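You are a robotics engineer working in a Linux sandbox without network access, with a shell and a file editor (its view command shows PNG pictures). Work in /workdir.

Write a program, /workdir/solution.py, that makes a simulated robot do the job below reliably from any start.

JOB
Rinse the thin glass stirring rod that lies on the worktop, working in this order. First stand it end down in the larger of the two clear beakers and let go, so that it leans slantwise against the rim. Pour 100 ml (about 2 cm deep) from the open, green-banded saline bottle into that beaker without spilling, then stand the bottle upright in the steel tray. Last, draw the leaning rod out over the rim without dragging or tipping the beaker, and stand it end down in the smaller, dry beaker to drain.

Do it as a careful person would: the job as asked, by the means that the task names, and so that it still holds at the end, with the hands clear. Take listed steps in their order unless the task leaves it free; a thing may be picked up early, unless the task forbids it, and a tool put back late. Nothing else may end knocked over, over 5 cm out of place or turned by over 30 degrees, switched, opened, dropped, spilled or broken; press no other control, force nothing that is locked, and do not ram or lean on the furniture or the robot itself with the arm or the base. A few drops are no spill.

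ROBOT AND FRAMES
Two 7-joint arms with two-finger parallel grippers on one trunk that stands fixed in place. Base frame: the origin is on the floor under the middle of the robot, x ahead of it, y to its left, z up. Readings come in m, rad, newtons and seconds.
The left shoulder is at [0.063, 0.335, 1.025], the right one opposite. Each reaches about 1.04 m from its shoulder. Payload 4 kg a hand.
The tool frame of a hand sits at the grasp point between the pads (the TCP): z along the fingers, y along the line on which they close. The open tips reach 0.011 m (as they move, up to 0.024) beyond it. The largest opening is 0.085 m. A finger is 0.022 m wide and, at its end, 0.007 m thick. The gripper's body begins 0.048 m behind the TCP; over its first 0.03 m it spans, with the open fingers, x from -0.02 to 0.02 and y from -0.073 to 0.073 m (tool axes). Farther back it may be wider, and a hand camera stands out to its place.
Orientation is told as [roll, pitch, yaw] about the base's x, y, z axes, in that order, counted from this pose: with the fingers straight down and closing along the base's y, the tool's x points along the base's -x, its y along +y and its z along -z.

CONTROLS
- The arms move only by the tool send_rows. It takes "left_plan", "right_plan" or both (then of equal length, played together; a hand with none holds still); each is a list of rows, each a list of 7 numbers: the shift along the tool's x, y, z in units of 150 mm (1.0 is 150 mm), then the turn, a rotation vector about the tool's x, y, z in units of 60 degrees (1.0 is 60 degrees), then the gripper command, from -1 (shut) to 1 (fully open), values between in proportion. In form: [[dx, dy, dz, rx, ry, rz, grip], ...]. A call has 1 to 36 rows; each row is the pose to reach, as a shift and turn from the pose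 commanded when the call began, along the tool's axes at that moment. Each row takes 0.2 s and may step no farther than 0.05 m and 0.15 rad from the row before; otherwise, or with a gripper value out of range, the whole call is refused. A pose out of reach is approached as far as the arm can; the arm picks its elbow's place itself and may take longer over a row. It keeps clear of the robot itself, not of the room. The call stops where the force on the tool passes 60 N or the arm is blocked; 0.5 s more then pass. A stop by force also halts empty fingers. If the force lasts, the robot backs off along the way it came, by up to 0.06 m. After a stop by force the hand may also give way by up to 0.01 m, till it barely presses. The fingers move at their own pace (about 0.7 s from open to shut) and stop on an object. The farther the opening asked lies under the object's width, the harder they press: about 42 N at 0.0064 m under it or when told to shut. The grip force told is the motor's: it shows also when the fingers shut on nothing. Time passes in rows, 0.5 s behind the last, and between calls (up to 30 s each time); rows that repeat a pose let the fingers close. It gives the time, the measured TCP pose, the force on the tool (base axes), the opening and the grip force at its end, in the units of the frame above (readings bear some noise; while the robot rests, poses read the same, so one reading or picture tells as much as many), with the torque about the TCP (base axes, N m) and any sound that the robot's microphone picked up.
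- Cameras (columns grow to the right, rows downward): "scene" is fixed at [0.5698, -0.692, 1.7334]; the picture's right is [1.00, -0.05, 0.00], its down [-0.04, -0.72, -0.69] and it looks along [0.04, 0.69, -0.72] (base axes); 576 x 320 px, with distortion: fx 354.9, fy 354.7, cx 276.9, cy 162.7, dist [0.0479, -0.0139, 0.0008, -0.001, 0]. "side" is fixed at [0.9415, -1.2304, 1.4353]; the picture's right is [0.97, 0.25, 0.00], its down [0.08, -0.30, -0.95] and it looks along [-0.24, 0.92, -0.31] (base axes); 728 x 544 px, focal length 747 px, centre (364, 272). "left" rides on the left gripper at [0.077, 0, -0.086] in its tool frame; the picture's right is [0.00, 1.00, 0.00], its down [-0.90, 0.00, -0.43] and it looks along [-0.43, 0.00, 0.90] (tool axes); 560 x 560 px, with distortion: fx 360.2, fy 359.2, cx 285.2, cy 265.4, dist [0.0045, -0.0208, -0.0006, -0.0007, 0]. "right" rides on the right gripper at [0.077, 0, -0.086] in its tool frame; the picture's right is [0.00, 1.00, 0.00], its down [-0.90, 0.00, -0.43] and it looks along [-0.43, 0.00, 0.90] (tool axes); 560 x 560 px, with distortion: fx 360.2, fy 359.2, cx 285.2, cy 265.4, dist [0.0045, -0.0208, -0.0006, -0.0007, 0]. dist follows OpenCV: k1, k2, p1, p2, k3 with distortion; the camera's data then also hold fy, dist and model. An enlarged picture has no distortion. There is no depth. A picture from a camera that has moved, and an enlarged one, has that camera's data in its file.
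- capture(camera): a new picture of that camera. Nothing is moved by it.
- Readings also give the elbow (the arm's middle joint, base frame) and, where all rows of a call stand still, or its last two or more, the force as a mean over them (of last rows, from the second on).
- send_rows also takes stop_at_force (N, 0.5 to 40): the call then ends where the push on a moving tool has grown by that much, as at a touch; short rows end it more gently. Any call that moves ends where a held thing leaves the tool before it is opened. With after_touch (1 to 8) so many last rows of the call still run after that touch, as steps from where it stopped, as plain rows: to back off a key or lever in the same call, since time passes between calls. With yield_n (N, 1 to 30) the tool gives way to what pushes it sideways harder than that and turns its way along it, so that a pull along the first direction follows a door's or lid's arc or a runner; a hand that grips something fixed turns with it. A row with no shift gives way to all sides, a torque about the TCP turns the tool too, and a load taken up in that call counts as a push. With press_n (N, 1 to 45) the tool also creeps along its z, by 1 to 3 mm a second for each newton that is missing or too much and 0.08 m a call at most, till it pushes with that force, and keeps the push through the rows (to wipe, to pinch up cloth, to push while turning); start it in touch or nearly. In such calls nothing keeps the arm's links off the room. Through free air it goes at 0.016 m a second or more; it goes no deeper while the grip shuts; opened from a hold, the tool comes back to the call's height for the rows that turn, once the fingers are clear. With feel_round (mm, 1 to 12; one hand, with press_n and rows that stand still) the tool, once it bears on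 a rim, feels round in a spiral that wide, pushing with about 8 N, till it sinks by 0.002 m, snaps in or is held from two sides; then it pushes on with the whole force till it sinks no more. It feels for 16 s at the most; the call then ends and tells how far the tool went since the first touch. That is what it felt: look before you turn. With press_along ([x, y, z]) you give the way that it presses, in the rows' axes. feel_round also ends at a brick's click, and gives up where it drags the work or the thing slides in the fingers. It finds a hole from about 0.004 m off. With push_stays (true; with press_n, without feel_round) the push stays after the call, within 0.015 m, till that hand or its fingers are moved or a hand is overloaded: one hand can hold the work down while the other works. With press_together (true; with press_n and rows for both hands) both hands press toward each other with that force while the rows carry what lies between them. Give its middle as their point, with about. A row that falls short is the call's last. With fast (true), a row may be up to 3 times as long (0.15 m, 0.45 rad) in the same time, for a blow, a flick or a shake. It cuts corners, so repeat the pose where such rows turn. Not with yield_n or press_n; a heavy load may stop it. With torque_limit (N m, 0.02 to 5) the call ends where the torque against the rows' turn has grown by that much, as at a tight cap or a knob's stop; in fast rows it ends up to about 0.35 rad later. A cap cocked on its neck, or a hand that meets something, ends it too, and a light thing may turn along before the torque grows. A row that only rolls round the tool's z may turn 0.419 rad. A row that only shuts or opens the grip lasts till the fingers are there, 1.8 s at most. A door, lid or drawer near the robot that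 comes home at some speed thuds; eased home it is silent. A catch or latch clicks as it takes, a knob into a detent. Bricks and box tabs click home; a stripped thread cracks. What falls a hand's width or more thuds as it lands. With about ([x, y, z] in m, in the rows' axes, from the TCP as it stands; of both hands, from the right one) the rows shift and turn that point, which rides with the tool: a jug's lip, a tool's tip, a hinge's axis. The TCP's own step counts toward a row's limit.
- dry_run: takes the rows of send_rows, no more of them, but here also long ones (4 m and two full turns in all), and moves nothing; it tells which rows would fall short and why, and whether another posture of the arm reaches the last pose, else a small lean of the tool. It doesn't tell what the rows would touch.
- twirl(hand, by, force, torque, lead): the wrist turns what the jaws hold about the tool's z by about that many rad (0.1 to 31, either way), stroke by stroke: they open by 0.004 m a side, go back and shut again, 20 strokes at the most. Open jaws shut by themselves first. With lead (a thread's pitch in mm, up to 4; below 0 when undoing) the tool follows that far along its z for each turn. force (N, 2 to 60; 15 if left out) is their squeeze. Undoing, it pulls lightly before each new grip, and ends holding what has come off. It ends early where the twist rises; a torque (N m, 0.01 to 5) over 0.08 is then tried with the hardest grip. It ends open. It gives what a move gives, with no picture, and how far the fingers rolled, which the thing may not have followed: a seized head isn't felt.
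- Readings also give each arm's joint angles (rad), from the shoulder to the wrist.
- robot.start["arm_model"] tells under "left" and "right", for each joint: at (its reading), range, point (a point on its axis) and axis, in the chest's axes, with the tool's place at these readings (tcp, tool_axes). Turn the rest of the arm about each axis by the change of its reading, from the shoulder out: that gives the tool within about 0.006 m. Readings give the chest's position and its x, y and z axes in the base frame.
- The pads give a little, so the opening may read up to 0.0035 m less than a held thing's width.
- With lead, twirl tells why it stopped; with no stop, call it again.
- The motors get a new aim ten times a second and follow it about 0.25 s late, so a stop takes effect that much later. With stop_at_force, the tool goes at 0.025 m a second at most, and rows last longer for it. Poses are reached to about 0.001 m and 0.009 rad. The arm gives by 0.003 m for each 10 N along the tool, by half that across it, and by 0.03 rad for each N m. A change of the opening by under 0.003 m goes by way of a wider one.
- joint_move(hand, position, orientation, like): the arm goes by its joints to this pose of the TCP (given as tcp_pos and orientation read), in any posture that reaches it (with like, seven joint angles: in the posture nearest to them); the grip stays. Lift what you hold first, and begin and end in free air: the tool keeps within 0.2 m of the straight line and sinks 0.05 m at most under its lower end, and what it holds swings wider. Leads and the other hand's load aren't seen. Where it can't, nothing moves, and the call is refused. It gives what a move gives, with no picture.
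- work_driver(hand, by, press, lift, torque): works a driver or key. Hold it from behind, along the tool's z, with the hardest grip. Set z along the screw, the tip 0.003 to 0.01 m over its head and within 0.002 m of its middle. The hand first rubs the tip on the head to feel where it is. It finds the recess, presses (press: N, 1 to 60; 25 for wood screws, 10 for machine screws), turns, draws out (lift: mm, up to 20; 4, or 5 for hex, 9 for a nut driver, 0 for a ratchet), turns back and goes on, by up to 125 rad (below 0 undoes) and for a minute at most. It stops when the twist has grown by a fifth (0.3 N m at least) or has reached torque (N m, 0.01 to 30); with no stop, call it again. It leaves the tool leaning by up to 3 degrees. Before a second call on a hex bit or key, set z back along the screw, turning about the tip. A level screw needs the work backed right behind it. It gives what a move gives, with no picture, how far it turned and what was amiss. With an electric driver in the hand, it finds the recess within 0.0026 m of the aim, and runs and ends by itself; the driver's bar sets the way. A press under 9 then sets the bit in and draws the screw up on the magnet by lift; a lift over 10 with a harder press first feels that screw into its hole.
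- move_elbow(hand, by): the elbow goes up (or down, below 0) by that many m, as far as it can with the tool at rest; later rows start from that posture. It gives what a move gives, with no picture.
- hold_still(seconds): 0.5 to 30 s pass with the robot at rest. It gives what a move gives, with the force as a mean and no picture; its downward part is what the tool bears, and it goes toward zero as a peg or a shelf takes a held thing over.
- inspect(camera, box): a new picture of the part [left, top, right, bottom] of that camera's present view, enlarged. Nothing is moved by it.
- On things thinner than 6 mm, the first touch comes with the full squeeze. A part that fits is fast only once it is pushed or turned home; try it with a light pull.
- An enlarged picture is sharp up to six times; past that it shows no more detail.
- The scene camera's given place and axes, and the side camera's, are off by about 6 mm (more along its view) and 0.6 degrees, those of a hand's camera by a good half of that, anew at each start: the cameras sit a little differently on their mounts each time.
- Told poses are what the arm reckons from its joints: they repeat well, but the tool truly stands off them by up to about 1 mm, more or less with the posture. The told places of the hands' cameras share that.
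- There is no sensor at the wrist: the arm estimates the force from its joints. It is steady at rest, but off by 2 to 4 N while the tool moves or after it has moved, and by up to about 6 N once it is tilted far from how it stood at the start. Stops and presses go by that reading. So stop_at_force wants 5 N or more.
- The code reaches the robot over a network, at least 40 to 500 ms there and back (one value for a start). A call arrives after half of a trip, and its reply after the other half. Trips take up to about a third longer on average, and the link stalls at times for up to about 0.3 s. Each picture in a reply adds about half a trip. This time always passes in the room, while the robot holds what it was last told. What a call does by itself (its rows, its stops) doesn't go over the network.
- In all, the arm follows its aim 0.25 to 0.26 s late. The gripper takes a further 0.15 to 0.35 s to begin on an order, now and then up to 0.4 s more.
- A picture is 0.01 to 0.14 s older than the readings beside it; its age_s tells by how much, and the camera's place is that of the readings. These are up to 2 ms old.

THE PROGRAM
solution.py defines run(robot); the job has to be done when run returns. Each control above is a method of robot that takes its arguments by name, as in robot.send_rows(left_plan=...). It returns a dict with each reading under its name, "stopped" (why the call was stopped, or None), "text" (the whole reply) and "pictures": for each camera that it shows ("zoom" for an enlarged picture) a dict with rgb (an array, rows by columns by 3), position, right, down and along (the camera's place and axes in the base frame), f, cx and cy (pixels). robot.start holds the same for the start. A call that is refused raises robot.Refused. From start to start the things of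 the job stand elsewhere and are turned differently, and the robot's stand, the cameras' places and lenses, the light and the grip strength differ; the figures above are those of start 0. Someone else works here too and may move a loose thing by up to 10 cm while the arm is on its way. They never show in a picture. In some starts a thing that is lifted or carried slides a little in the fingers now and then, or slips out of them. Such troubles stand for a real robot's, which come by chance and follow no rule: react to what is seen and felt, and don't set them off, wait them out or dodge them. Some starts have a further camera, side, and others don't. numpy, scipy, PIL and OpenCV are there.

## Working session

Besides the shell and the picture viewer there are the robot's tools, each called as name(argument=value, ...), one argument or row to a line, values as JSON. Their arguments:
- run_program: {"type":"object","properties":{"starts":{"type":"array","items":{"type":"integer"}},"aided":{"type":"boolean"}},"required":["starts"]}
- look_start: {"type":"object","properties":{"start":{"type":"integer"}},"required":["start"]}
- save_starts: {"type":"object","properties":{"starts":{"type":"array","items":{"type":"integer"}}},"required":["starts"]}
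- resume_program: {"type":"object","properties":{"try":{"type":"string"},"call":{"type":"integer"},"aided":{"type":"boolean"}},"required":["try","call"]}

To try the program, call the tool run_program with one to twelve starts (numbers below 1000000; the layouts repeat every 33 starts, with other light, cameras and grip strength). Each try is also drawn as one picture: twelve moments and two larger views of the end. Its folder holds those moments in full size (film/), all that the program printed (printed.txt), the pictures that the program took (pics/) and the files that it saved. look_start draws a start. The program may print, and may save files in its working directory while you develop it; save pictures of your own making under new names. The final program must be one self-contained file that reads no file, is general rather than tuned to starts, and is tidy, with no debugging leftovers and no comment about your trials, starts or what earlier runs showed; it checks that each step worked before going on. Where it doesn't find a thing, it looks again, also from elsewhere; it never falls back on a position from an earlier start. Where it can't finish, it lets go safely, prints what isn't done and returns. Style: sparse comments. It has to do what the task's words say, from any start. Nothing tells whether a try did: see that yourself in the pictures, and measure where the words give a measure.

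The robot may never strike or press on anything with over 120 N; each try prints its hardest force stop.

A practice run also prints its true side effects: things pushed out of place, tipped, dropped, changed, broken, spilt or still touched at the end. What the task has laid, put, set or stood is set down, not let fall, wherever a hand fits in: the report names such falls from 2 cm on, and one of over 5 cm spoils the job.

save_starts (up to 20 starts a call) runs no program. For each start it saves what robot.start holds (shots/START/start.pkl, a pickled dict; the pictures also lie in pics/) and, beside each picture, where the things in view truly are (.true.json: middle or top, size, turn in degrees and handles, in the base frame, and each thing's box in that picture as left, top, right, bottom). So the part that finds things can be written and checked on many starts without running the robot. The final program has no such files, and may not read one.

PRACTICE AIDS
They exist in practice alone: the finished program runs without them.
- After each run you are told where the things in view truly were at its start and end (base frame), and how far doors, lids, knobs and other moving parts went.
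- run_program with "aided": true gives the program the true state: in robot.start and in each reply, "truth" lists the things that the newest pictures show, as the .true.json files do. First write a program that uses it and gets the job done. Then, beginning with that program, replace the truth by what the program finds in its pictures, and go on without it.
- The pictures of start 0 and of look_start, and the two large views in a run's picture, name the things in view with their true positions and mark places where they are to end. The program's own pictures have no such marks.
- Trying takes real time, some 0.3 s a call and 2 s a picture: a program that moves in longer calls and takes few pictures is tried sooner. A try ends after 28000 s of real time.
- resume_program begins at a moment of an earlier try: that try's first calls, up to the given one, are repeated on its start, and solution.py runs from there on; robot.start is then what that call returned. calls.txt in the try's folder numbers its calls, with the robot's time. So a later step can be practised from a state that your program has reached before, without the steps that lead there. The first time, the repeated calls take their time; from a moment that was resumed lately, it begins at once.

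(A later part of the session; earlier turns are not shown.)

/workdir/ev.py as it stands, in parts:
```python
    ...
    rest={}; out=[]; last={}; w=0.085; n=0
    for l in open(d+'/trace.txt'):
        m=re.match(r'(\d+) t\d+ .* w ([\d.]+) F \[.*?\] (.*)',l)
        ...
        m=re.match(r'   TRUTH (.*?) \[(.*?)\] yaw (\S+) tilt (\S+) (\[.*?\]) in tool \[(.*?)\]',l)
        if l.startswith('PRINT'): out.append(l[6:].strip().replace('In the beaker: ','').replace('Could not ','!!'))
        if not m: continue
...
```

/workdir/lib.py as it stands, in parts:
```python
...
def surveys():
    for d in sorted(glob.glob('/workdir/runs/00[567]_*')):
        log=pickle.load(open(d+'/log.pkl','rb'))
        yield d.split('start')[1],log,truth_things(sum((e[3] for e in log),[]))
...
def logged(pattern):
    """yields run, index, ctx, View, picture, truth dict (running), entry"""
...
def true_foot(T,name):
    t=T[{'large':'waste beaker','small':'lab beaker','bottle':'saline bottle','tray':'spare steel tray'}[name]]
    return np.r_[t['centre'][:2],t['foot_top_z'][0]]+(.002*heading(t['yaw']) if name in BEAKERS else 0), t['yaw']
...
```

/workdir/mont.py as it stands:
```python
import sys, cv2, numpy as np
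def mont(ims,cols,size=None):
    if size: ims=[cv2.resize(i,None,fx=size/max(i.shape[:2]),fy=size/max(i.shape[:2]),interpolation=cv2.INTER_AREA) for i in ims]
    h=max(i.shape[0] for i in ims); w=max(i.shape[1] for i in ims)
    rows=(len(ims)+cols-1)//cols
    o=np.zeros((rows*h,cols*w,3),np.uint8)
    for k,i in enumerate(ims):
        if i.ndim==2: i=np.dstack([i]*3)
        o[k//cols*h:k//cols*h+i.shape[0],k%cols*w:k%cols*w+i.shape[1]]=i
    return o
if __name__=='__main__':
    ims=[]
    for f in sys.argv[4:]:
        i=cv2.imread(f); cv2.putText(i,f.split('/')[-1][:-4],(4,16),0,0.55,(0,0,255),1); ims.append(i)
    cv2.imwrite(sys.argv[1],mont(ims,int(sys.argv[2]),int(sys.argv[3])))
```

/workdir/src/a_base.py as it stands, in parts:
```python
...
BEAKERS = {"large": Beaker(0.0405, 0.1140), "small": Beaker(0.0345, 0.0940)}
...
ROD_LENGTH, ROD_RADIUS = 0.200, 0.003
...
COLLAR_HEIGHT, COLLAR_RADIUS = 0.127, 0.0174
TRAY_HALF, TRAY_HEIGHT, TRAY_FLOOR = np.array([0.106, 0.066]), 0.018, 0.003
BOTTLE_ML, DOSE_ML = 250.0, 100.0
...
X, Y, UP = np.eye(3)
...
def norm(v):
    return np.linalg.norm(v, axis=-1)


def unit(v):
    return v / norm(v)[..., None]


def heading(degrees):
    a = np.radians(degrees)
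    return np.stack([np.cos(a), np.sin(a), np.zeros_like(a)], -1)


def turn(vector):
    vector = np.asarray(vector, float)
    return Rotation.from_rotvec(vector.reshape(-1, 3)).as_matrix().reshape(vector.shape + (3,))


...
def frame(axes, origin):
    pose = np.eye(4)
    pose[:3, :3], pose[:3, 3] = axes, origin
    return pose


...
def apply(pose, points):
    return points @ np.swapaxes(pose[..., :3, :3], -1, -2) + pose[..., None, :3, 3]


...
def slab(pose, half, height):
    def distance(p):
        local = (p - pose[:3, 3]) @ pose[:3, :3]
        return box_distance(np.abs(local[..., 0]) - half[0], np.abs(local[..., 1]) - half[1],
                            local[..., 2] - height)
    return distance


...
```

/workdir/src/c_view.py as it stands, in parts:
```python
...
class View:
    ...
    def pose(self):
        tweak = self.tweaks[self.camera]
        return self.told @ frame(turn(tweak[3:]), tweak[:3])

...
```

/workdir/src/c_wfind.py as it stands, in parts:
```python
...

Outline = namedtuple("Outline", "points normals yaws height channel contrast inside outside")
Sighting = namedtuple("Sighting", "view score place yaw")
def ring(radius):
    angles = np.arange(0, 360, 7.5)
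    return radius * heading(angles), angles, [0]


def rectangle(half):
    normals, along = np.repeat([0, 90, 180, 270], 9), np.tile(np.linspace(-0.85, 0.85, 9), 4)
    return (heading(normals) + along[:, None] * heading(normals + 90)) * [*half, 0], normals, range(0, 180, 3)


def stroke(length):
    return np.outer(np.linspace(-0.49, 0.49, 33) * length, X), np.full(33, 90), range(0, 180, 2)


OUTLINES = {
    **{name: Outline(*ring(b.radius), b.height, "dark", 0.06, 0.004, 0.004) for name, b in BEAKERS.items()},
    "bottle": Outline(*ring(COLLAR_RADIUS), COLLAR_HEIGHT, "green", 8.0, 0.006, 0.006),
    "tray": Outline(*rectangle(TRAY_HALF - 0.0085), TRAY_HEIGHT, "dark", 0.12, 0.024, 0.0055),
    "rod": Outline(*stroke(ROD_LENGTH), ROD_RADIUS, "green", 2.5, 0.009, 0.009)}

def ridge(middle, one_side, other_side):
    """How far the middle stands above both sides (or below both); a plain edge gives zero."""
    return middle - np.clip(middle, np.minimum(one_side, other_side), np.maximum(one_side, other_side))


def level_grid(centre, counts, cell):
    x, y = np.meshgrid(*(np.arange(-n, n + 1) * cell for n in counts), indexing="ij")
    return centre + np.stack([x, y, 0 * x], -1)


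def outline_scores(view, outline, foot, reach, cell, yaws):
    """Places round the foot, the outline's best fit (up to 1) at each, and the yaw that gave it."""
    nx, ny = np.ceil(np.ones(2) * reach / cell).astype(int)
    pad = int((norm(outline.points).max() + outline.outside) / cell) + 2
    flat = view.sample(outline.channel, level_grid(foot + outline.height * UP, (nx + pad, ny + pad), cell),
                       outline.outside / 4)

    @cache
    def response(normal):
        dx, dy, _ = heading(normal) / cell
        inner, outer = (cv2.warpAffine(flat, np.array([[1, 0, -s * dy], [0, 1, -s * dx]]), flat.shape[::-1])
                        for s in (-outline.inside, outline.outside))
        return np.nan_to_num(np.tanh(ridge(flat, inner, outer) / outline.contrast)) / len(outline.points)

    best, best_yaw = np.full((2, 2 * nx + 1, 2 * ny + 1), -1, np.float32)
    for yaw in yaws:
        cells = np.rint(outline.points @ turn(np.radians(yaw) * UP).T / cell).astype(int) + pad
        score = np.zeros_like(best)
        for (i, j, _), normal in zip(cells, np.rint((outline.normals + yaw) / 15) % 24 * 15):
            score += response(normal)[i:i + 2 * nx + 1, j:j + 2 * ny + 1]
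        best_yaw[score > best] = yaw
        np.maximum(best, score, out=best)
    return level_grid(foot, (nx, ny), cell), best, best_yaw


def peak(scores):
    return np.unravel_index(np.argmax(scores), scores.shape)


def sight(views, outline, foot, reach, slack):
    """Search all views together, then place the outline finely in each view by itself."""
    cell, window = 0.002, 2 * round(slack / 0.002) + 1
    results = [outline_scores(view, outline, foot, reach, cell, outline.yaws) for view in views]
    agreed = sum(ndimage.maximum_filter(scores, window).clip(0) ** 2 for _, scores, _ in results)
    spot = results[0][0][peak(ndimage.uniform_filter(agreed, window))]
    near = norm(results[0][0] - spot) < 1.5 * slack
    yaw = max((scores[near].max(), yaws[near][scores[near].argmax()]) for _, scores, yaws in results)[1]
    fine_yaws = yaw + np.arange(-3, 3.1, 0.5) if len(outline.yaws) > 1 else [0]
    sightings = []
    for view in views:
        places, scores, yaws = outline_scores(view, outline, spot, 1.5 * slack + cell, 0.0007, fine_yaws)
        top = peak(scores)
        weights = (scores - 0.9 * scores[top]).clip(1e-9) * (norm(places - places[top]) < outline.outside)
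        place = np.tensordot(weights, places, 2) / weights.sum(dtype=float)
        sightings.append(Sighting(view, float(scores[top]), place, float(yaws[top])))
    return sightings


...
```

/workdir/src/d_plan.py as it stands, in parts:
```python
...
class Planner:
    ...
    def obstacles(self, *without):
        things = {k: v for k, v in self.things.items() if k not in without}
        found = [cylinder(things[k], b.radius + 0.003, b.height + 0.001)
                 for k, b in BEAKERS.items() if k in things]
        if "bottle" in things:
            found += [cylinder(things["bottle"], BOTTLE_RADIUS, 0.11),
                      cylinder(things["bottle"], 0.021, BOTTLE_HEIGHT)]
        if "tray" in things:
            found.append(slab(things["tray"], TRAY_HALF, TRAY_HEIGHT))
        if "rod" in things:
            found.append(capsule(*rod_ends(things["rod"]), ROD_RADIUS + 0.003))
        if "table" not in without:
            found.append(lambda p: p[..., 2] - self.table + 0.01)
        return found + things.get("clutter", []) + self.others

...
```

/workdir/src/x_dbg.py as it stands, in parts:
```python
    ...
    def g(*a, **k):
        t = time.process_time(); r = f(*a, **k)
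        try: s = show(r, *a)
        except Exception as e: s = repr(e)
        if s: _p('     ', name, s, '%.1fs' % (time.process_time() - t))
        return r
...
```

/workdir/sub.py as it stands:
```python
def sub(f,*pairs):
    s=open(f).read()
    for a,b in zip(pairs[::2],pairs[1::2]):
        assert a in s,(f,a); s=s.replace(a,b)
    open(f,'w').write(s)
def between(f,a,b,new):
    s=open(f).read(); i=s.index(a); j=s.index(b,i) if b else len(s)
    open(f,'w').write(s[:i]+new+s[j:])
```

View /workdir/v/a.png

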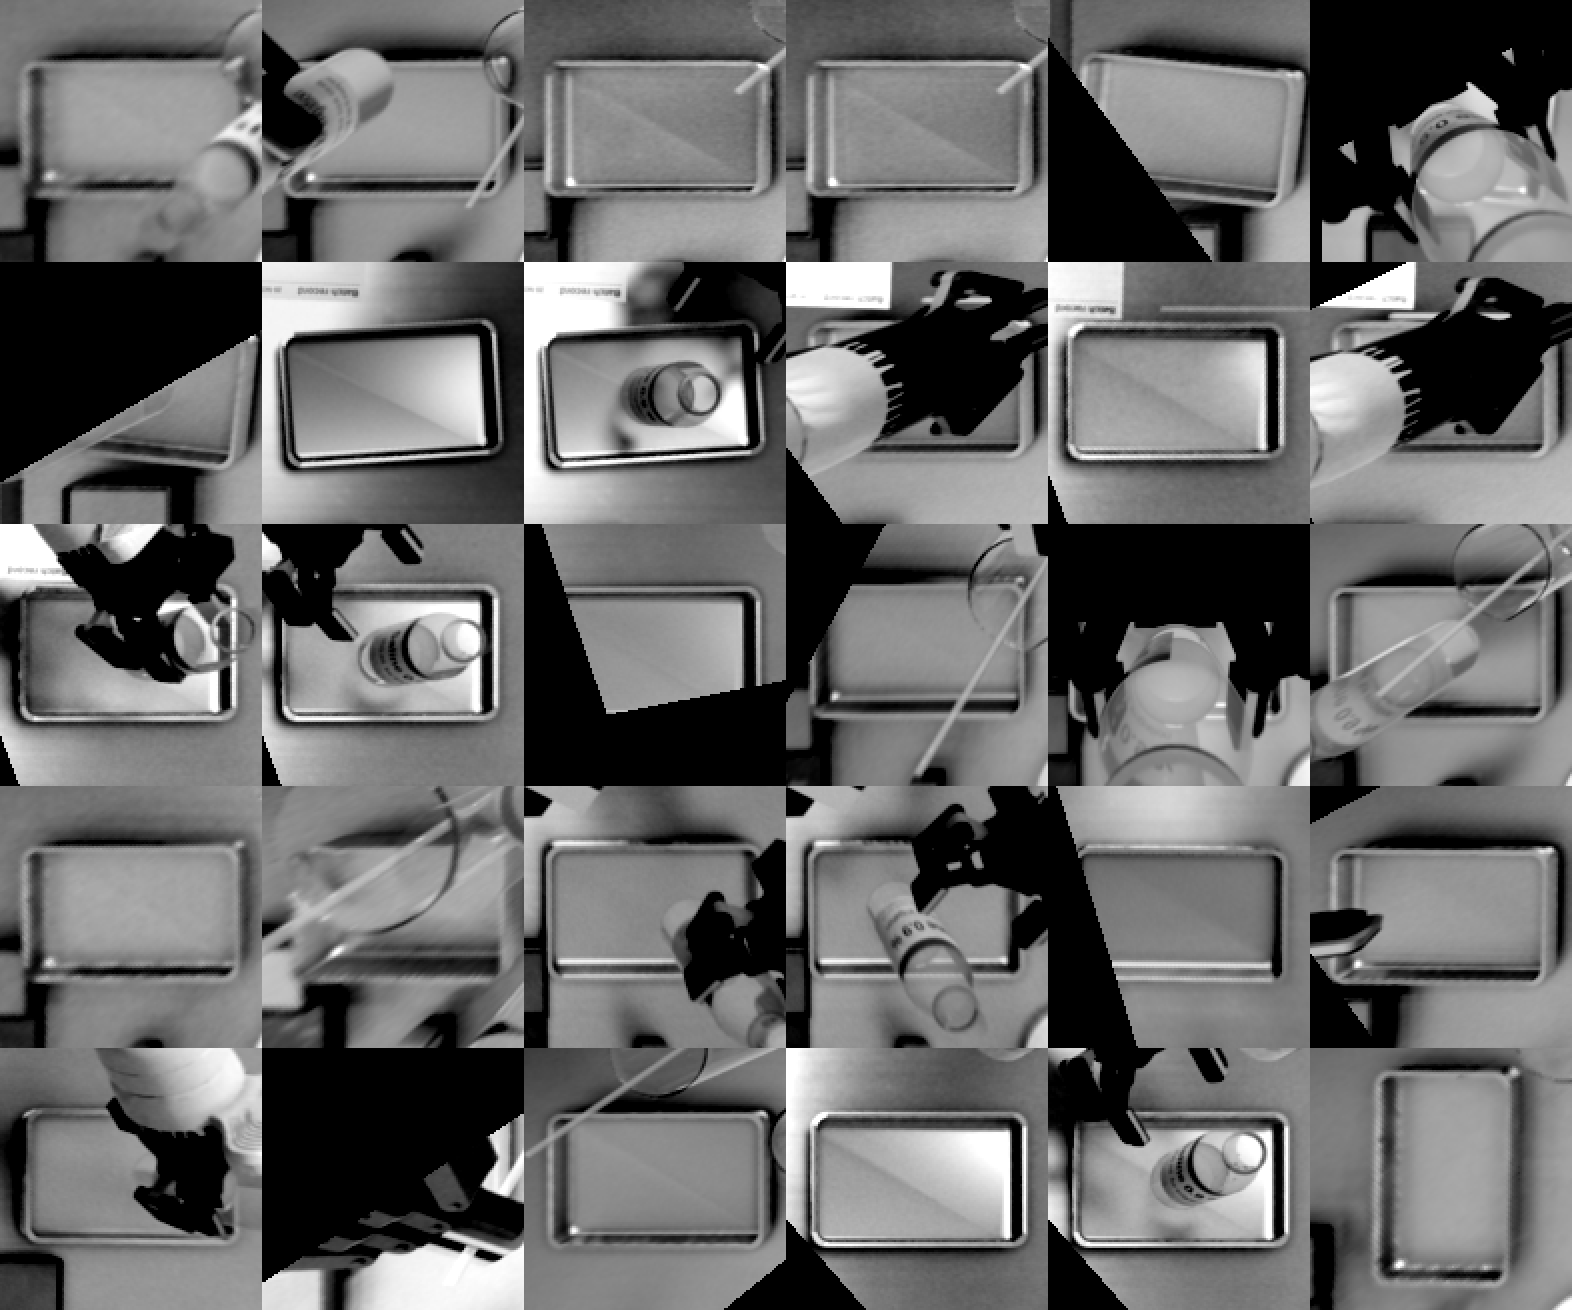

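```bash
cd /workdir && cat > t4.py <<'E'
from lib import *
D=pickle.load(open('/tmp/trayflat.pkl','rb'))
class F:
    def __init__(s,flat): s.flat=flat
    def sample(s,ch,pts,blur):
        n=pts.shape[0]//2; c=s.flat.shape[0]//2
        f=s.flat[c-n:c+n+1,c-n:c+n+1]
        return cv2.GaussianBlur(f,(0,0),.5)
def test(label,os_):
    R=[]
    for run,k,cam,ctx,yaw,inv,flat,eye in D[::2]:
        o=os_
        P,S,Yw=outline_scores(F(flat),o,np.zeros(3),.125,.002,o.yaws); d=norm(P); near=d<.005
        R.append((S[near].max(),S[(d>.009)&(d<.03)].max(),S[d>=.03].max(),d[peak(S)]))
    A=np.array(R); print(label,'true',np.percentile(A[:,0],[25,50,75,90]),'mid',np.percentile(A[:,1],[50,90,100]),'far',np.percentile(A[:,2],[50,90,100]),'right %.2f'%(A[:,3]<.006).mean(),'over %.2f'%(A[:,0]>A[:,2].max()).mean(),flush=True)
V=[('old',OUTLINES['tray'])]
for inset,c,i,o in [(.004,-.06,.0055,.0055),(.004,-.03,.0055,.0055),(.004,-.015,.0055,.0055),(.003,-.03,.0055,.0055),(.005,-.03,.0055,.0055),(.004,-.03,.0045,.0045),(.004,-.03,.007,.007),(.004,-.03,.005,.009),(.004,-.03,.005,.012)]:
    V.append((str((inset,c,i,o)),Outline(*rectangle(TRAY_HALF-inset),TRAY_HEIGHT,'dark',c,i,o)))
for v in V[int(sys.argv[1])::2]: test(*v)
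E
python t4.py 0 > /tmp/o1 & python t4.py 1; wait; cat /tmp/o1
```

```text
(0.004, -0.06, 0.0055, 0.0055) true [0.21 0.25 0.31 0.38] mid [0.26 0.39 0.53] far [0.35 0.42 0.48] right 0.13 over 0.00
(0.004, -0.015, 0.0055, 0.0055) true [0.25 0.33 0.38 0.44] mid [0.33 0.44 0.55] far [0.43 0.48 0.56] right 0.17 over 0.00
(0.005, -0.03, 0.0055, 0.0055) true [0.19 0.26 0.31 0.36] mid [0.3  0.45 0.61] far [0.38 0.43 0.47] right 0.11 over 0.00
(0.004, -0.03, 0.007, 0.007) true [0.22 0.28 0.35 0.42] mid [0.3  0.41 0.56] far [0.39 0.45 0.51] right 0.16 over 0.02
(0.004, -0.03, 0.005, 0.012) true [0.31 0.37 0.46 0.53] mid [0.35 0.47 0.56] far [0.39 0.47 0.52] right 0.32 over 0.12
old true [0.39 0.5  0.59 0.7 ] mid [0.48 0.59 0.72] far [0.42 0.5  0.57] right 0.51 over 0.34
(0.004, -0.03, 0.0055, 0.0055) true [0.23 0.3  0.35 0.43] mid [0.3  0.43 0.55] far [0.4  0.45 0.52] right 0.18 over 0.00
(0.003, -0.03, 0.0055, 0.0055) true [0.31 0.37 0.46 0.55] mid [0.32 0.43 0.53] far [0.39 0.46 0.52] right 0.44 over 0.14
(0.004, -0.03, 0.0045, 0.0045) true [0.25 0.31 0.37 0.42] mid [0.3  0.43 0.54] far [0.39 0.44 0.51] right 0.27 over 0.01
(0.004, -0.03, 0.005, 0.009) true [0.28 0.35 0.44 0.54] mid [0.33 0.44 0.54] far [0.4  0.46 0.51] right 0.36 over 0.12
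```

```bash
cd /workdir && cat > t5.py <<'E'
from lib import *
import random
random.seed(0)
rows=[]
off=np.arange(-.03,.0301,.0005)
for run,k,ctx,V,pic,T,e in logged('010_*'):
    if not (ctx=='survey' and k<7 or ctx.startswith('park') and e[1]=='scene' and k%2): continue
    f,yaw=true_foot(T,'tray'); V=V(); P=frame(turn(np.radians(yaw)*UP),f)
    for nrm in (0,90,180,270):
        half=np.array([.105,.065,0])
        base=(heading(nrm)+np.linspace(-.7,.7,15)[:,None]*heading(nrm+90))*half+.018*UP
        pts=apply(P,(base[:,None]+off[:,None]*heading(nrm)).reshape(-1,3))
        s=np.median(V.sample('dark',pts,.0003).reshape(15,-1),0)
        if np.isfinite(s).all():
            d=V.pose[:3,3]-pts.mean(0); rows.append((d@heading(nrm+yaw)/d[2],s-s[:6].mean()))
rows.sort(key=lambda r:r[0]); A=np.array([r[1] for r in rows]); print(len(A),[round(r[0],2) for r in rows[::30]])
im=np.clip(128-A*200,0,255).astype(np.uint8); im=cv2.cvtColor(cv2.resize(im,None,fx=7,fy=3,interpolation=0),8)
for o in range(-30,31,5): x=int((o+30)*14+3); cv2.line(im,(x,0),(x,15 if o else im.shape[0]),(0,0,255),1)
cv2.imwrite('v/a.png',im)
E
python t5.py
```

```text
311 [np.float64(-1.85), np.float64(-1.14), np.float64(-0.86), np.float64(-0.69), np.float64(-0.52), np.float64(-0.19), np.float64(0.09), np.float64(0.3), np.float64(0.49), np.float64(0.72), np.float64(1.04)]
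```

View /workdir/v/a.png

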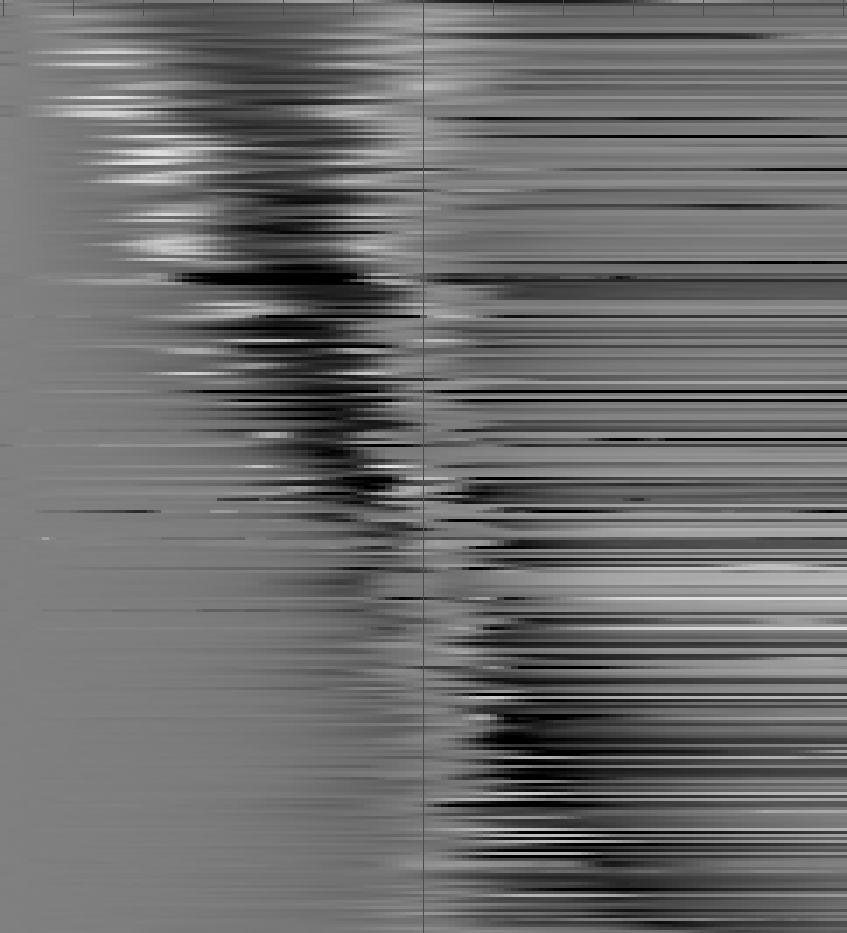

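```bash
cd /workdir && cat > t4.py <<'E'
from lib import *
import random
random.seed(0)
D=[]
for run,k,ctx,V,pic,T,e in logged('010_*'):
    if 'check_load' in ctx or ctx=='pour': continue
    if random.random()>(.5 if ctx.startswith('park') else .2): continue
    f,yaw=true_foot(T,'tray'); V=V(); V.channels={'dark':V.channels['dark']}
    if np.isfinite(V.sample('dark',level_grid(f,(30,30),.002),.001)).mean()>.5: D.append((V,f))
def scores(view,kind,half,height,c,w,reach=.125,cell=.002):
    pts,normals,yaws=rectangle(np.array(half))
    n=int(np.ceil(reach/cell)); pad=72
    foot=FOOT
    flat=view.sample('dark',level_grid(foot+height*UP,(n+pad,n+pad),cell),.0015)
    def sh(a,s):
        dx,dy,_=heading(a)/cell; return cv2.warpAffine(flat,np.array([[1,0,-s*dy],[0,1,-s*dx]]),flat.shape[::-1])
    eye=view.pose[:3,3]-foot
    @cache
    def response(a):
        i,o=sh(a,-w),sh(a,w)
        slope=eye@heading(a)/eye[2]
        if kind=='bright': r=-ridge(flat,i,o)
        if kind=='dark': r=ridge(flat,i,o)
        if kind=='lap': r=(i+o)/2-flat
        if kind=='wall': r=(o if slope>.15 else i)-flat
        if kind=='wallridge':
            s=1 if slope>.15 else -1
            r=ridge(sh(a,s*w),flat,sh(a,s*3*w))
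        if kind=='walltan':
            s=1 if slope>.15 else -1
            r=ridge(sh(a,s*w),flat,sh(a,s*3*w))
            r=r-np.abs(sh(a+90,.005)-sh(a+90,-.005))
        if kind=='laptan': r=(i+o)/2-flat-np.abs(sh(a+90,.005)-sh(a+90,-.005))
        if kind=='darktan': r=ridge(flat,i,o)-np.abs(sh(a+90,.005)-sh(a+90,-.005))
        return np.nan_to_num(np.tanh(r/c)).clip(CL)/len(pts)
    best=np.full((2*n+1,2*n+1),-1,np.float32)
    for yaw in yaws:
        cells=np.rint(pts@turn(np.radians(yaw)*UP).T/cell).astype(int)+pad
        score=np.zeros_like(best)
        for (i,j,_),a in zip(cells,np.rint((normals+yaw)/15)%24*15): score+=response(a)[i:i+2*n+1,j:j+2*n+1]
        np.maximum(best,score,out=best)
    return level_grid(foot,(n,n),cell),best
def test(*a):
    global FOOT,CL
    R=[]; CL=a[0]
    for V,f in D:
        FOOT=f
        P,S=scores(V,*a[1:]); d=norm(P-f); near=d<.005
        R.append((S[near].max(),S[(d>.009)&(d<.03)].max(),S[d>=.03].max(),d[peak(S)]))
    A=np.array(R); print(a,'true',np.percentile(A[:,0],[25,50,75,90]),'mid',np.percentile(A[:,1],[50,90,100]),'far',np.percentile(A[:,2],[50,90,100]),'right %.2f'%(A[:,3]<.006).mean(),'over %.2f'%(A[:,0]>A[:,2].max()).mean(),flush=True)
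H=(.105,.065); H2=(.104,.064)
V=[(-1,'bright',H,.018,.04,.008),(-1,'lap',H,.018,.06,.008),(-1,'wall',H,.018,.08,.008),(-1,'wallridge',H,.018,.06,.008),(0,'walltan',H,.018,.06,.008),(0,'laptan',H,.018,.06,.008),(-1,'dark',H2,.006,.06,.012),(-1,'dark',H2,.006,.06,.016),(0,'darktan',H2,.006,.06,.014),(-1,'dark',H2,.003,.06,.014),(-1,'walltan',H,.018,.06,.008),(-.3,'darktan',H2,.006,.06,.014)]
print(len(D))
for v in V[int(sys.argv[1])::2]: test(*v)
E
python t4.py 0 > /tmp/o1 & python t4.py 1; wait; cat /tmp/o1
```

```text
99
(-1, 'lap', (0.105, 0.065), 0.018, 0.06, 0.008) true [0.51 0.71 0.9  0.98] mid [0.7  0.87 0.98] far [0.57 0.66 0.76] right 0.58 over 0.41
(-1, 'wallridge', (0.105, 0.065), 0.018, 0.06, 0.008) true [0.5  0.67 0.8  0.92] mid [0.55 0.69 0.81] far [0.45 0.54 0.57] right 0.63 over 0.66
(0, 'laptan', (0.105, 0.065), 0.018, 0.06, 0.008) true [0.51 0.68 0.83 0.94] mid [0.61 0.81 0.9 ] far [0.49 0.59 0.65] right 0.69 over 0.54
(-1, 'dark', (0.104, 0.064), 0.006, 0.06, 0.016) true [0.47 0.66 0.78 0.89] mid [0.61 0.79 0.9 ] far [0.47 0.57 0.63] right 0.41 over 0.57
(-1, 'dark', (0.104, 0.064), 0.003, 0.06, 0.014) true [0.45 0.64 0.75 0.86] mid [0.56 0.74 0.9 ] far [0.47 0.55 0.64] right 0.46 over 0.51
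(-0.3, 'darktan', (0.104, 0.064), 0.006, 0.06, 0.014) true [0.32 0.49 0.64 0.77] mid [0.45 0.63 0.83] far [0.31 0.37 0.45] right 0.42 over 0.58
99
(-1, 'bright', (0.105, 0.065), 0.018, 0.04, 0.008) true [0.31 0.48 0.58 0.67] mid [0.37 0.48 0.65] far [0.35 0.45 0.58] right 0.67 over 0.25
(-1, 'wall', (0.105, 0.065), 0.018, 0.08, 0.008) true [0.46 0.72 0.86 0.98] mid [0.63 0.78 0.84] far [0.53 0.62 0.73] right 0.63 over 0.48
(0, 'walltan', (0.105, 0.065), 0.018, 0.06, 0.008) true [0.45 0.63 0.76 0.88] mid [0.51 0.66 0.78] far [0.41 0.47 0.55] right 0.62 over 0.62
(-1, 'dark', (0.104, 0.064), 0.006, 0.06, 0.012) true [0.46 0.6  0.74 0.86] mid [0.56 0.73 0.93] far [0.45 0.54 0.67] right 0.42 over 0.37
(0, 'darktan', (0.104, 0.064), 0.006, 0.06, 0.014) true [0.44 0.57 0.69 0.79] mid [0.53 0.69 0.84] far [0.42 0.48 0.54] right 0.42 over 0.60
(-1, 'walltan', (0.105, 0.065), 0.018, 0.06, 0.008) true [0.22 0.47 0.7  0.84] mid [0.33 0.54 0.68] far [0.22 0.31 0.35] right 0.57 over 0.67
```

```bash
cd /workdir && python - <<'E'
from sub import *
between('t4.py',"V=[(-1,'bright'","print(len(D))","""V=[(-1,'darktan',H2,.006,.06,.016),(-1,'darktan',H2,.006,.1,.016),(-1,'darktan',H2,.006,.1,.02),(-1,'darktan',H2,.008,.1,.016),(-1,'darktan',(.103,.063),.007,.1,.016),(-1,'darktan',H,.007,.1,.016),(-1,'walltan',H,.018,.06,.008),(-1,'walltan',H,.018,.1,.008),(-1,'walltan',H,.018,.08,.007),(-1,'walltan',H,.018,.08,.009)]
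""")
sub('t4.py',"'over %.2f'%(A[:,0]>A[:,2].max()).mean()","'over %.2f'%(A[:,:2].max(1)>A[:,2].max()+.1).mean(),'err',np.percentile(A[A[:,:2].max(1)>A[:,2].max()+.1,3],[50,90,100])*1000")
E
python t4.py 0 > /tmp/o1 & python t4.py 1; wait; cat /tmp/o1
```

```text
99
(-1, 'darktan', (0.104, 0.064), 0.006, 0.1, 0.016) true [0.19 0.38 0.58 0.7 ] mid [0.37 0.57 0.77] far [0.24 0.32 0.35] right 0.44 over 0.48 err [ 4.47  8.94 11.31]
(-1, 'darktan', (0.104, 0.064), 0.008, 0.1, 0.016) true [0.17 0.38 0.54 0.7 ] mid [0.38 0.63 0.76] far [0.25 0.32 0.35] right 0.33 over 0.49 err [ 7.21 10.   14.14]
(-1, 'darktan', (0.105, 0.065), 0.007, 0.1, 0.016) true [0.2  0.37 0.59 0.7 ] mid [0.37 0.58 0.73] far [0.23 0.31 0.36] right 0.41 over 0.46 err [ 6.    8.94 12.81]
(-1, 'walltan', (0.105, 0.065), 0.018, 0.1, 0.008) true [0.23 0.46 0.67 0.8 ] mid [0.32 0.53 0.62] far [0.24 0.31 0.36] right 0.56 over 0.53 err [ 4.    6.32 12.65]
(-1, 'walltan', (0.105, 0.065), 0.018, 0.08, 0.009) true [0.2  0.48 0.68 0.83] mid [0.33 0.54 0.66] far [0.23 0.31 0.39] right 0.60 over 0.48 err [ 2.83  6.32 14.14]
99
(-1, 'darktan', (0.104, 0.064), 0.006, 0.06, 0.016) true [0.2  0.41 0.59 0.73] mid [0.38 0.6  0.83] far [0.22 0.33 0.37] right 0.43 over 0.48 err [ 5.06  8.94 11.66]
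(-1, 'darktan', (0.104, 0.064), 0.006, 0.1, 0.02) true [0.2  0.41 0.62 0.73] mid [0.42 0.65 0.76] far [0.24 0.33 0.36] right 0.38 over 0.49 err [ 6.    9.16 12.81]
(-1, 'darktan', (0.103, 0.063), 0.007, 0.1, 0.016) true [0.13 0.37 0.5  0.59] mid [0.36 0.57 0.72] far [0.23 0.31 0.35] right 0.27 over 0.46 err [ 7.21 11.04 13.42]
(-1, 'walltan', (0.105, 0.065), 0.018, 0.06, 0.008) true [0.22 0.47 0.7  0.84] mid [0.33 0.54 0.68] far [0.22 0.31 0.35] right 0.57 over 0.55 err [ 4.    6.32 12.65]
(-1, 'walltan', (0.105, 0.065), 0.018, 0.08, 0.007) true [0.19 0.44 0.61 0.79] mid [0.31 0.52 0.6 ] far [0.22 0.3  0.35] right 0.58 over 0.53 err [ 4.24  8.   12.17]
```

```bash
cd /workdir && python - <<'E'
from sub import *
sub('src/c_wfind.py','"points normals yaws height channel contrast inside outside"','"points normals yaws height channel blur relief"')
between('src/c_wfind.py','OUTLINES = {','def level_grid','''def ridge(middle, one_side, other_side):
    """How far the middle stands above both sides (or below both); a plain edge gives zero."""
    return middle - np.clip(middle, np.minimum(one_side, other_side), np.maximum(one_side, other_side))


def thin_line(width, contrast):
    return lambda at, facing: ridge(at(0), at(-width), at(width)) / contrast


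def low_wall(at, facing):
    """A straight dark band: outside the rim where the wall faces the camera, else inside."""
    step = 0.0085 if facing else -0.0085
    return (ridge(at(step), at(0), at(3 * step)) - np.abs(at(0, 0.005) - at(0, -0.005))) / 0.06


OUTLINES = {
    **{name: Outline(*ring(beaker.radius), beaker.height, "dark", 0.001, thin_line(0.004, 0.06))
       for name, beaker in BEAKERS.items()},
    "bottle": Outline(*ring(COLLAR_RADIUS), COLLAR_HEIGHT, "green", 0.0015, thin_line(0.006, 8.0)),
    "tray": Outline(*rectangle(TRAY_HALF), TRAY_HEIGHT, "dark", 0.0015, low_wall),
    "rod": Outline(*stroke(ROD_LENGTH), ROD_RADIUS, "green", 0.00225, thin_line(0.009, 2.5))}


''')
between('src/c_wfind.py','    pad = int(','    best, best_yaw =','''    pad = int((norm(outline.points).max() + 0.015) / cell)
    grid = level_grid(foot + outline.height * UP, (nx + pad, ny + pad), cell)
    flat, eye = view.sample(outline.channel, grid, outline.blur), view.pose[:3, 3] - foot

    @cache
    def response(normal):
        def at(outward, along=0.0):
            dx, dy, _ = (outward * heading(normal) + along * heading(normal + 90)) / cell
            return cv2.warpAffine(flat, np.array([[1, 0, -dy], [0, 1, -dx]]), flat.shape[::-1])

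        relief = outline.relief(at, eye @ heading(normal) > 0.15 * eye[2])
        return np.nan_to_num(np.tanh(relief)) / len(outline.points)

''')
sub('src/c_wfind.py','< outline.outside)','< 4 * outline.blur)')
sub('src/a_base.py','np.array([0.106, 0.066])','np.array([0.105, 0.065])')
sub('src/d_plan.py','slab(things["tray"], TRAY_HALF, TRAY_HEIGHT)','slab(things["tray"], TRAY_HALF + 0.002, TRAY_HEIGHT)')
E
cat > t6.py <<'E'
from lib import *
rng=np.random.default_rng(0); part=int(sys.argv[1]); R=[]; G=[]; cur=None; cnt=0
def process(G):
    global cnt
    run,k,ctx,_,_,T,e=G[0]
    if len(G)<2 or ctx in('survey','pour') or 'check_load' in ctx: return
    cnt+=1
    if cnt%2!=part: return
    views=[g[3]() for g in G]
    for name in ('large','small','bottle','tray'):
        f,yaw=true_foot(T,name)
        if f[2]>.876: continue
        needed={'large':ctx in('lean_rod.carry_to','pour.carry_to'),'small':ctx=='drain_rod.carry_to','bottle':ctx in('pour.approach','park_bottle'),'tray':ctx=='park_bottle.carry_to'}[name]
        S=lambda p,r:[(s.score,s.place-f,s.yaw-yaw,unit(s.view.pose[:3,3]-s.place)[2]) for s in sight(views,OUTLINES[name],p,r,.003)]
        offs=[rng.uniform(.02,.1)*heading(rng.uniform(0,360)) for _ in range(3 if needed else 1)]
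        R.append(dict(run=run,k=k,ctx=ctx,name=name,needed=needed,here=S(f,.002),best=S(f,.13),offs=[(o,S(f+o,.002)) for o in offs]))
for it in logged('010_*'):
    cam=it[6][1]
    if G and (G[0][0]!=it[0] or G[0][2]!=it[2] or cam in [g[6][1] for g in G]): process(G); G=[]
    G.append(it)
process(G)
pickle.dump(R,open(f'/tmp/ref{part}.pkl','wb'))
E
time (python t6.py 0 & python t6.py 1; wait)
cat > t7.py <<'E'
from lib import *
R=sum((pickle.load(open(f'/tmp/ref{p}.pkl','rb')) for p in (0,1)),[])
top=lambda L:max(s[0] for s in L)
for name in ('large','small','bottle','tray'):
  for nd in (True,False):
    Q=[r for r in R if r['name']==name and r['needed']==nd]
    print(name,nd,len(Q),'here',np.percentile([top(r['here']) for r in Q],[0,5,10,25,50]),'absent',np.percentile([top(o[1]) for r in Q for o in r['offs']],[50,90,97,100]))
    for r in Q:
        b=max(r['best'],key=lambda s:s[0])
        if norm(b[1])>.007 and b[0]>.33: print('    off',r['run'][-2:],r['k'],r['ctx'],'here',np.array([s[0] for s in r['here']]),'best',np.array([s[0] for s in r['best']]),b[1][:2]*1000)
E
python t7.py
```

```text
large True 40 here [0.55 0.6  0.64 0.74 0.78] absent [0.11 0.18 0.19 0.23]
large False 140 here [0.   0.09 0.23 0.59 0.74] absent [0.1  0.17 0.2  0.65]
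    off 71 75 drain_rod here [0.   0.   0.85] best [0.   0.   0.84] [-8.56  4.35]
    off 73 78 drain_rod here [0.   0.11 0.87] best [0.02 0.13 0.87] [ 3.81 -6.2 ]
    off 74 54 park_bottle.carry_to here [0.18 0.   0.  ] best [0.35 0.   0.  ] [57.58 78.64]
    off 76 75 drain_rod here [0.24 0.15 0.29] best [0.24 0.16 0.85] [3.46 8.55]
    off 70 75 drain_rod here [0.28 0.22 0.15] best [0.09 0.78 0.05] [-7.11  8.73]
    off 75 75 drain_rod here [0.   0.   0.08] best [0.   0.   0.67] [-16.38   5.27]
    off 77 79 drain_rod here [0.   0.27 0.05] best [0.   0.09 0.42] [12.75 -6.57]
small True 18 here [0.82 0.84 0.86 0.88 0.92] absent [0.12 0.19 0.23 0.27]
small False 162 here [0.   0.   0.08 0.48 0.77] absent [0.09 0.16 0.21 0.32]
    off 71 75 drain_rod here [0.7  0.17 0.65] best [0.21 0.83 0.15] [10.18  2.59]
    off 72 13 lean_rod.approach here [0. 0. 0.] best [0.   0.34 0.07] [-134.58 -100.33]
    off 72 19 lean_rod.approach here [0.3 0.  0. ] best [0.49 0.   0.  ] [3.56 7.6 ]
    off 72 25 lean_rod.approach here [0.31 0.   0.  ] best [0.49 0.   0.  ] [4.1  7.38]
    off 72 31 lean_rod.approach here [0.29 0.   0.  ] best [0.47 0.   0.  ] [4.16 7.59]
    off 72 37 lean_rod.approach here [0.31 0.   0.  ] best [0.49 0.   0.  ] [4.41 7.54]
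    off 72 109 drain_rod here [0.58 0.9  0.76] best [0.59 0.89 0.76] [-7.   -6.85]
    off 73 78 drain_rod here [0.47 0.36 0.77] best [0.16 0.93 0.15] [1.76 8.12]
    off 76 75 drain_rod here [0.72 0.76 0.39] best [0.73 0.76 0.95] [3.23 8.82]
    off 66 31 pour.approach here [0.59 0.5  0.43] best [0.6  0.51 0.43] [-6.05 -6.73]
    off 70 75 drain_rod here [0.51 0.89 0.09] best [0.13 0.9  0.1 ] [-7.8   5.44]
    off 72 10 lean_rod.approach here [0.17 0.   0.  ] best [0.36 0.   0.  ] [3.96 8.34]
    off 72 16 lean_rod.approach here [0.3 0.  0. ] best [0.51 0.   0.  ] [4.36 7.62]
    off 72 40 lean_rod.approach here [0.31 0.   0.  ] best [0.5 0.  0. ] [4.78 7.69]
    off 72 91 park_bottle here [0.4 0.  0. ] best [0.41 0.   0.  ] [-4.35 -7.49]
    off 75 75 drain_rod here [0.57 0.82 0.15] best [0.54 0.89 0.1 ] [5.3  6.23]
    off 77 79 drain_rod here [0.57 0.83 0.13] best [0.1  0.89 0.15] [-6.38  6.23]
bottle True 30 here [0.96 0.97 0.97 0.98 0.99] absent [0.07 0.18 0.25 0.41]
bottle False 105 here [0.   0.   0.   0.   0.97] absent [0.02 0.16 0.21 0.35]
    off 73 78 drain_rod here [0.  0.1 0. ] best [0.   0.97 0.  ] [-1.41 16.51]
    off 74 83 drain_rod here [0.81 0.39 0.  ] best [0.82 0.07 0.  ] [-8.86 -9.35]
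    off 71 22 lean_rod.carry_to here [0.82 0.42 0.  ] best [0.81 0.42 0.  ] [-3.31 -7.29]
    off 77 79 drain_rod here [0.   0.39 0.  ] best [0.   0.72 0.  ] [-6.44  8.55]
    off 78 63 drain_rod.approach here [0.   0.02 0.  ] best [0.   0.47 0.01] [-34.56  50.07]
tray True 25 here [0.2  0.24 0.33 0.46 0.73] absent [0.   0.14 0.21 0.26]
    off 66 62 park_bottle.carry_to here [-0.15  0.7   0.41] best [-0.09  0.77  0.82] [10.61  0.56]
    off 70 50 park_bottle.carry_to here [0.   0.32 0.23] best [0.   0.62 0.26] [-3.08  9.33]
    off 71 54 park_bottle.carry_to here [-0.08  0.36  0.09] best [-0.1   0.43  0.16] [2.11 7.2 ]
    off 72 88 park_bottle.carry_to here [-0.04  0.56  0.37] best [-0.04  0.59  0.38] [-3.21  6.6 ]
    off 70 54 park_bottle.carry_to here [-0.04  0.22 -0.  ] best [-0.02  0.51 -0.02] [-0.39 12.8 ]
    off 72 84 park_bottle.carry_to here [-0.04  0.46  0.29] best [-0.05  0.5   0.28] [-2.4   6.58]
tray False 155 here [0.   0.   0.   0.23 0.6 ] absent [0.02 0.17 0.27 0.35]
    off 70 22 lean_rod.carry_to here [0.   0.29 0.  ] best [0.   0.49 0.  ] [-1.02  8.85]
    off 70 35 pour.carry_to here [0.   0.28 0.  ] best [0.  0.5 0. ] [-1.52  8.5 ]
    off 70 57 park_bottle here [0.1  0.28 0.45] best [0.11 0.61 0.46] [ 0.33 10.97]
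    off 71 60 drain_rod.approach here [0.   0.43 0.  ] best [0.   0.48 0.  ] [1.99 7.  ]
    off 74 83 drain_rod here [0.39 0.16 0.  ] best [0.63 0.05 0.  ] [-9.9  -4.77]
    off 70 31 pour.approach here [0.   0.23 0.  ] best [0.   0.43 0.  ] [-3.16 10.  ]
    off 70 39 pour.carry_to here [ 0.   -0.14  0.  ] best [0.   0.36 0.  ] [-3.29  9.93]
    off 70 60 drain_rod.approach here [0.   0.19 0.  ] best [0.   0.38 0.  ] [-37.29  53.58]
    off 74 39 pour.carry_to here [0.5  0.08 0.03] best [0.59 0.08 0.03] [-2.32  7.59]
    off 75 25 lean_rod here [0.6  0.55 0.  ] best [0.68 0.55 0.  ] [-2.21  9.91]
real	5m12.322s
user	9m5.878s
sys	0m3.819s
```

```bash
cd /workdir && cat > lev.py <<'E'
from lib import *
ims=[]
for d in sorted(sum((glob.glob('runs/'+p) for p in sys.argv[1:]),[])):
    log=pickle.load(open(d+'/log.pkl','rb')); e=log[-1]
    if e[1]!='side': continue
    ml=[l.split()[-2] for l in open(d+'/trace.txt') if 'In the beaker' in l]
    im=e[2]['rgb'][:,:,::-1].copy(); h,w=im.shape[:2]; im=im[:, (w-h)//2:(w+h)//2]
    g=im.astype(float); lo,hi=np.percentile(g,[1,99.5]); im=np.clip((g-lo)/(hi-lo)*255,0,255).astype(np.uint8).copy()
    cv2.putText(im,d[-3:]+' '+' '.join(ml),(4,24),0,.8,(0,0,255),2); ims.append(im)
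cv2.imwrite('v/a.png',mont(ims[:6],3,544))
E
python lev.py '010_*'; grep -E "liquid_scores|fit_held_bottle|In the beaker|TRUTH saline.*tilt [6-9][0-9]" runs/010_start71/trace.txt runs/010_start77/trace.txt runs/010_start74/trace.txt -h | sed 's/  */ /g' | cut -c1-130
```

```text
 fit_held_bottle mid [ 0.001 0.001 -0.005] diff [-0.004 -0.001 0.003 0. 0.004 -0. ] 0.3s
 fit_held_bottle mid [ 0.001 0.001 -0.005] diff [-0.001 0. 0. 0. 0.009 -0. ] 0.3s
 fit_held_bottle mid [ 0.002 0.002 -0.007] diff [-0.001 -0. 0.002 -0. -0. 0. ] 0.3s
 TRUTH saline bottle [0.541 0.089 1.011] yaw 39.0 tilt 78 [0.957, 1.064] in tool [-0.003 -0.001 -0. ]
 TRUTH saline bottle [0.543 0.086 1.003] yaw 32.0 tilt 60 [0.933, 1.073] in tool [-0.002 -0.001 -0. ]
 liquid_scores scene 0.58 at 0.0068 w 0.0054 0.0s
PRINT In the beaker: 32 ml
 fit_held_bottle mid [ 0.001 0.001 -0.005] diff [ 0.002 0.001 -0.001 -0. -0.009 0. ] 0.2s
 TRUTH saline bottle [0.541 0.086 1.007] yaw 37.0 tilt 72 [0.948, 1.066] in tool [-0.003 0. -0.001]
 TRUTH saline bottle [0.54 0.087 1.015] yaw 43.0 tilt 86 [0.97, 1.06] in tool [-0.003 0. -0. ]
 TRUTH saline bottle [0.543 0.084 1.003] yaw 32.0 tilt 60 [0.933, 1.073] in tool [-0.002 -0.001 -0. ]
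 liquid_scores scene 0.55 at 0.0242 w 0.0038 0.0s
PRINT In the beaker: 113 ml
 fit_held_bottle mid [ 0.001 0.002 -0.004] diff [ 0.001 -0.001 -0. -0. 0. -0. ] 0.2s
 fit_held_bottle mid [-0.001 0.001 0.004] diff [ 0.003 -0.001 -0.003 -0. -0. 0. ] 0.3s
 fit_held_bottle mid [-0.002 0. 0.004] diff [-0. 0.001 -0.001 -0. -0. 0. ] 0.3s
 TRUTH saline bottle [0.625 0.068 1.008] yaw 40.0 tilt 60 [0.943, 1.074] in tool [-0.001 0.001 -0. ]
 fit_held_bottle mid [-0.002 0.001 0.004] diff [-0.001 -0.001 0.001 -0. -0. 0. ] 0.3s
 TRUTH saline bottle [0.623 0.07 1.012] yaw 43.0 tilt 79 [0.964, 1.06] in tool [-0. 0. -0.001]
 TRUTH saline bottle [0.624 0.069 1.008] yaw 40.0 tilt 60 [0.942, 1.073] in tool [-0. -0. -0.001]
 liquid_scores scene 0.63 at 0.0116 w 0.0044 0.0s
PRINT In the beaker: 54 ml
 fit_held_bottle mid [-0.001 0. 0.003] diff [-0. 0.001 0.001 -0. -0. 0. ] 0.1s
 TRUTH saline bottle [0.623 0.071 1.009] yaw 42.0 tilt 72 [0.954, 1.064] in tool [-0.001 0. -0. ]
 TRUTH saline bottle [0.624 0.07 1.014] yaw 44.0 tilt 83 [0.971, 1.057] in tool [0. 0. 0.]
 TRUTH saline bottle [0.625 0.069 1.006] yaw 40.0 tilt 60 [0.94, 1.071] in tool [ 0. 0. -0.001]
 liquid_scores scene 0.63 at 0.0192 w 0.0042 0.0s
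PRINT In the beaker: 89 ml
 fit_held_bottle mid [-0.001 0. 0.004] diff [ 0.001 0. -0. -0. -0. 0. ] 0.3s
 TRUTH saline bottle [0.623 0.07 1.01 ] yaw 42.0 tilt 72 [0.954, 1.065] in tool [-0. -0. -0.]
 TRUTH saline bottle [0.623 0.069 1.016] yaw 44.0 tilt 84 [0.974, 1.057] in tool [ 0. 0. -0.001]
 TRUTH saline bottle [0.624 0.069 1.007] yaw 40.0 tilt 60 [0.941, 1.073] in tool [-0.001 0. -0. ]
 liquid_scores scene 0.64 at 0.0214 w 0.0040 0.0s
PRINT In the beaker: 100 ml
 fit_held_bottle mid [-0.002 0. 0.004] diff [ 0. -0. -0. -0. -0. 0.] 0.3s
 fit_held_bottle mid [-0.001 -0.001 0. ] diff [ 0. 0.001 -0.001 0. 0. -0. ] 0.3s
 fit_held_bottle mid [-0.001 -0.001 -0. ] diff [-0.001 -0. 0. -0. 0.004 -0. ] 0.3s
 fit_held_bottle mid [-0.001 -0.001 -0. ] diff [ 0. 0. -0. 0. -0.009 0. ] 0.2s
 TRUTH saline bottle [0.677 0.149 1.009] yaw -156.0 tilt 78 [0.959, 1.059] in tool [-0.004 -0.001 0.005]
 liquid_scores right 0.61 at 0.0084 w 0.0042 0.0s
 liquid_scores scene 0.43 at 0.0052 w 0.0072 0.0s
PRINT In the beaker: 40 ml
 fit_held_bottle mid [-0.001 -0.001 -0. ] diff [ 0.001 0. 0. 0. -0.009 0. ] 0.2s
 TRUTH saline bottle [0.677 0.149 1.006] yaw -144.0 tilt 72 [0.949, 1.063] in tool [-0.004 -0.001 0.005]
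 TRUTH saline bottle [0.677 0.149 1.012] yaw -173.0 tilt 84 [0.969, 1.056] in tool [-0.004 -0. 0.005]
 liquid_scores left 0.34 at 0.0214 w 0.0110 0.0s
 liquid_scores right 0.57 at 0.0200 w 0.0040 0.0s
 liquid_scores scene 0.52 at 0.0196 w 0.0038 0.0s
PRINT In the beaker: 92 ml
 fit_held_bottle mid [-0.002 -0.001 0.001] diff [ 0.008 -0. -0.002 0. -0.091 0.001] 0.3s
 TRUTH saline bottle [0.676 0.149 1.005] yaw -143.0 tilt 71 [0.947, 1.063] in tool [-0.006 -0.001 0.005]
 TRUTH saline bottle [0.676 0.149 1.014] yaw -178.0 tilt 86 [0.972, 1.056] in tool [-0.005 -0.001 0.005]
 TRUTH saline bottle [0.674 0.145 1.003] yaw -132.0 tilt 60 [0.935, 1.07] in tool [-0.005 -0.001 0.005]
 liquid_scores left 0.35 at 0.0254 w 0.0102 0.0s
 liquid_scores right 0.58 at 0.0234 w 0.0038 0.0s
 liquid_scores scene 0.52 at 0.0236 w 0.0038 0.0s
PRINT In the beaker: 110 ml
 fit_held_bottle mid [-0.008 -0.002 -0. ] diff [-0.005 0.001 -0.005 -0. 0.009 -0. ] 0.3s
 fit_held_bottle mid [-0.007 -0.001 -0.001] diff [ 0. -0. 0.001 -0. 0. -0. ] 0.3s
```

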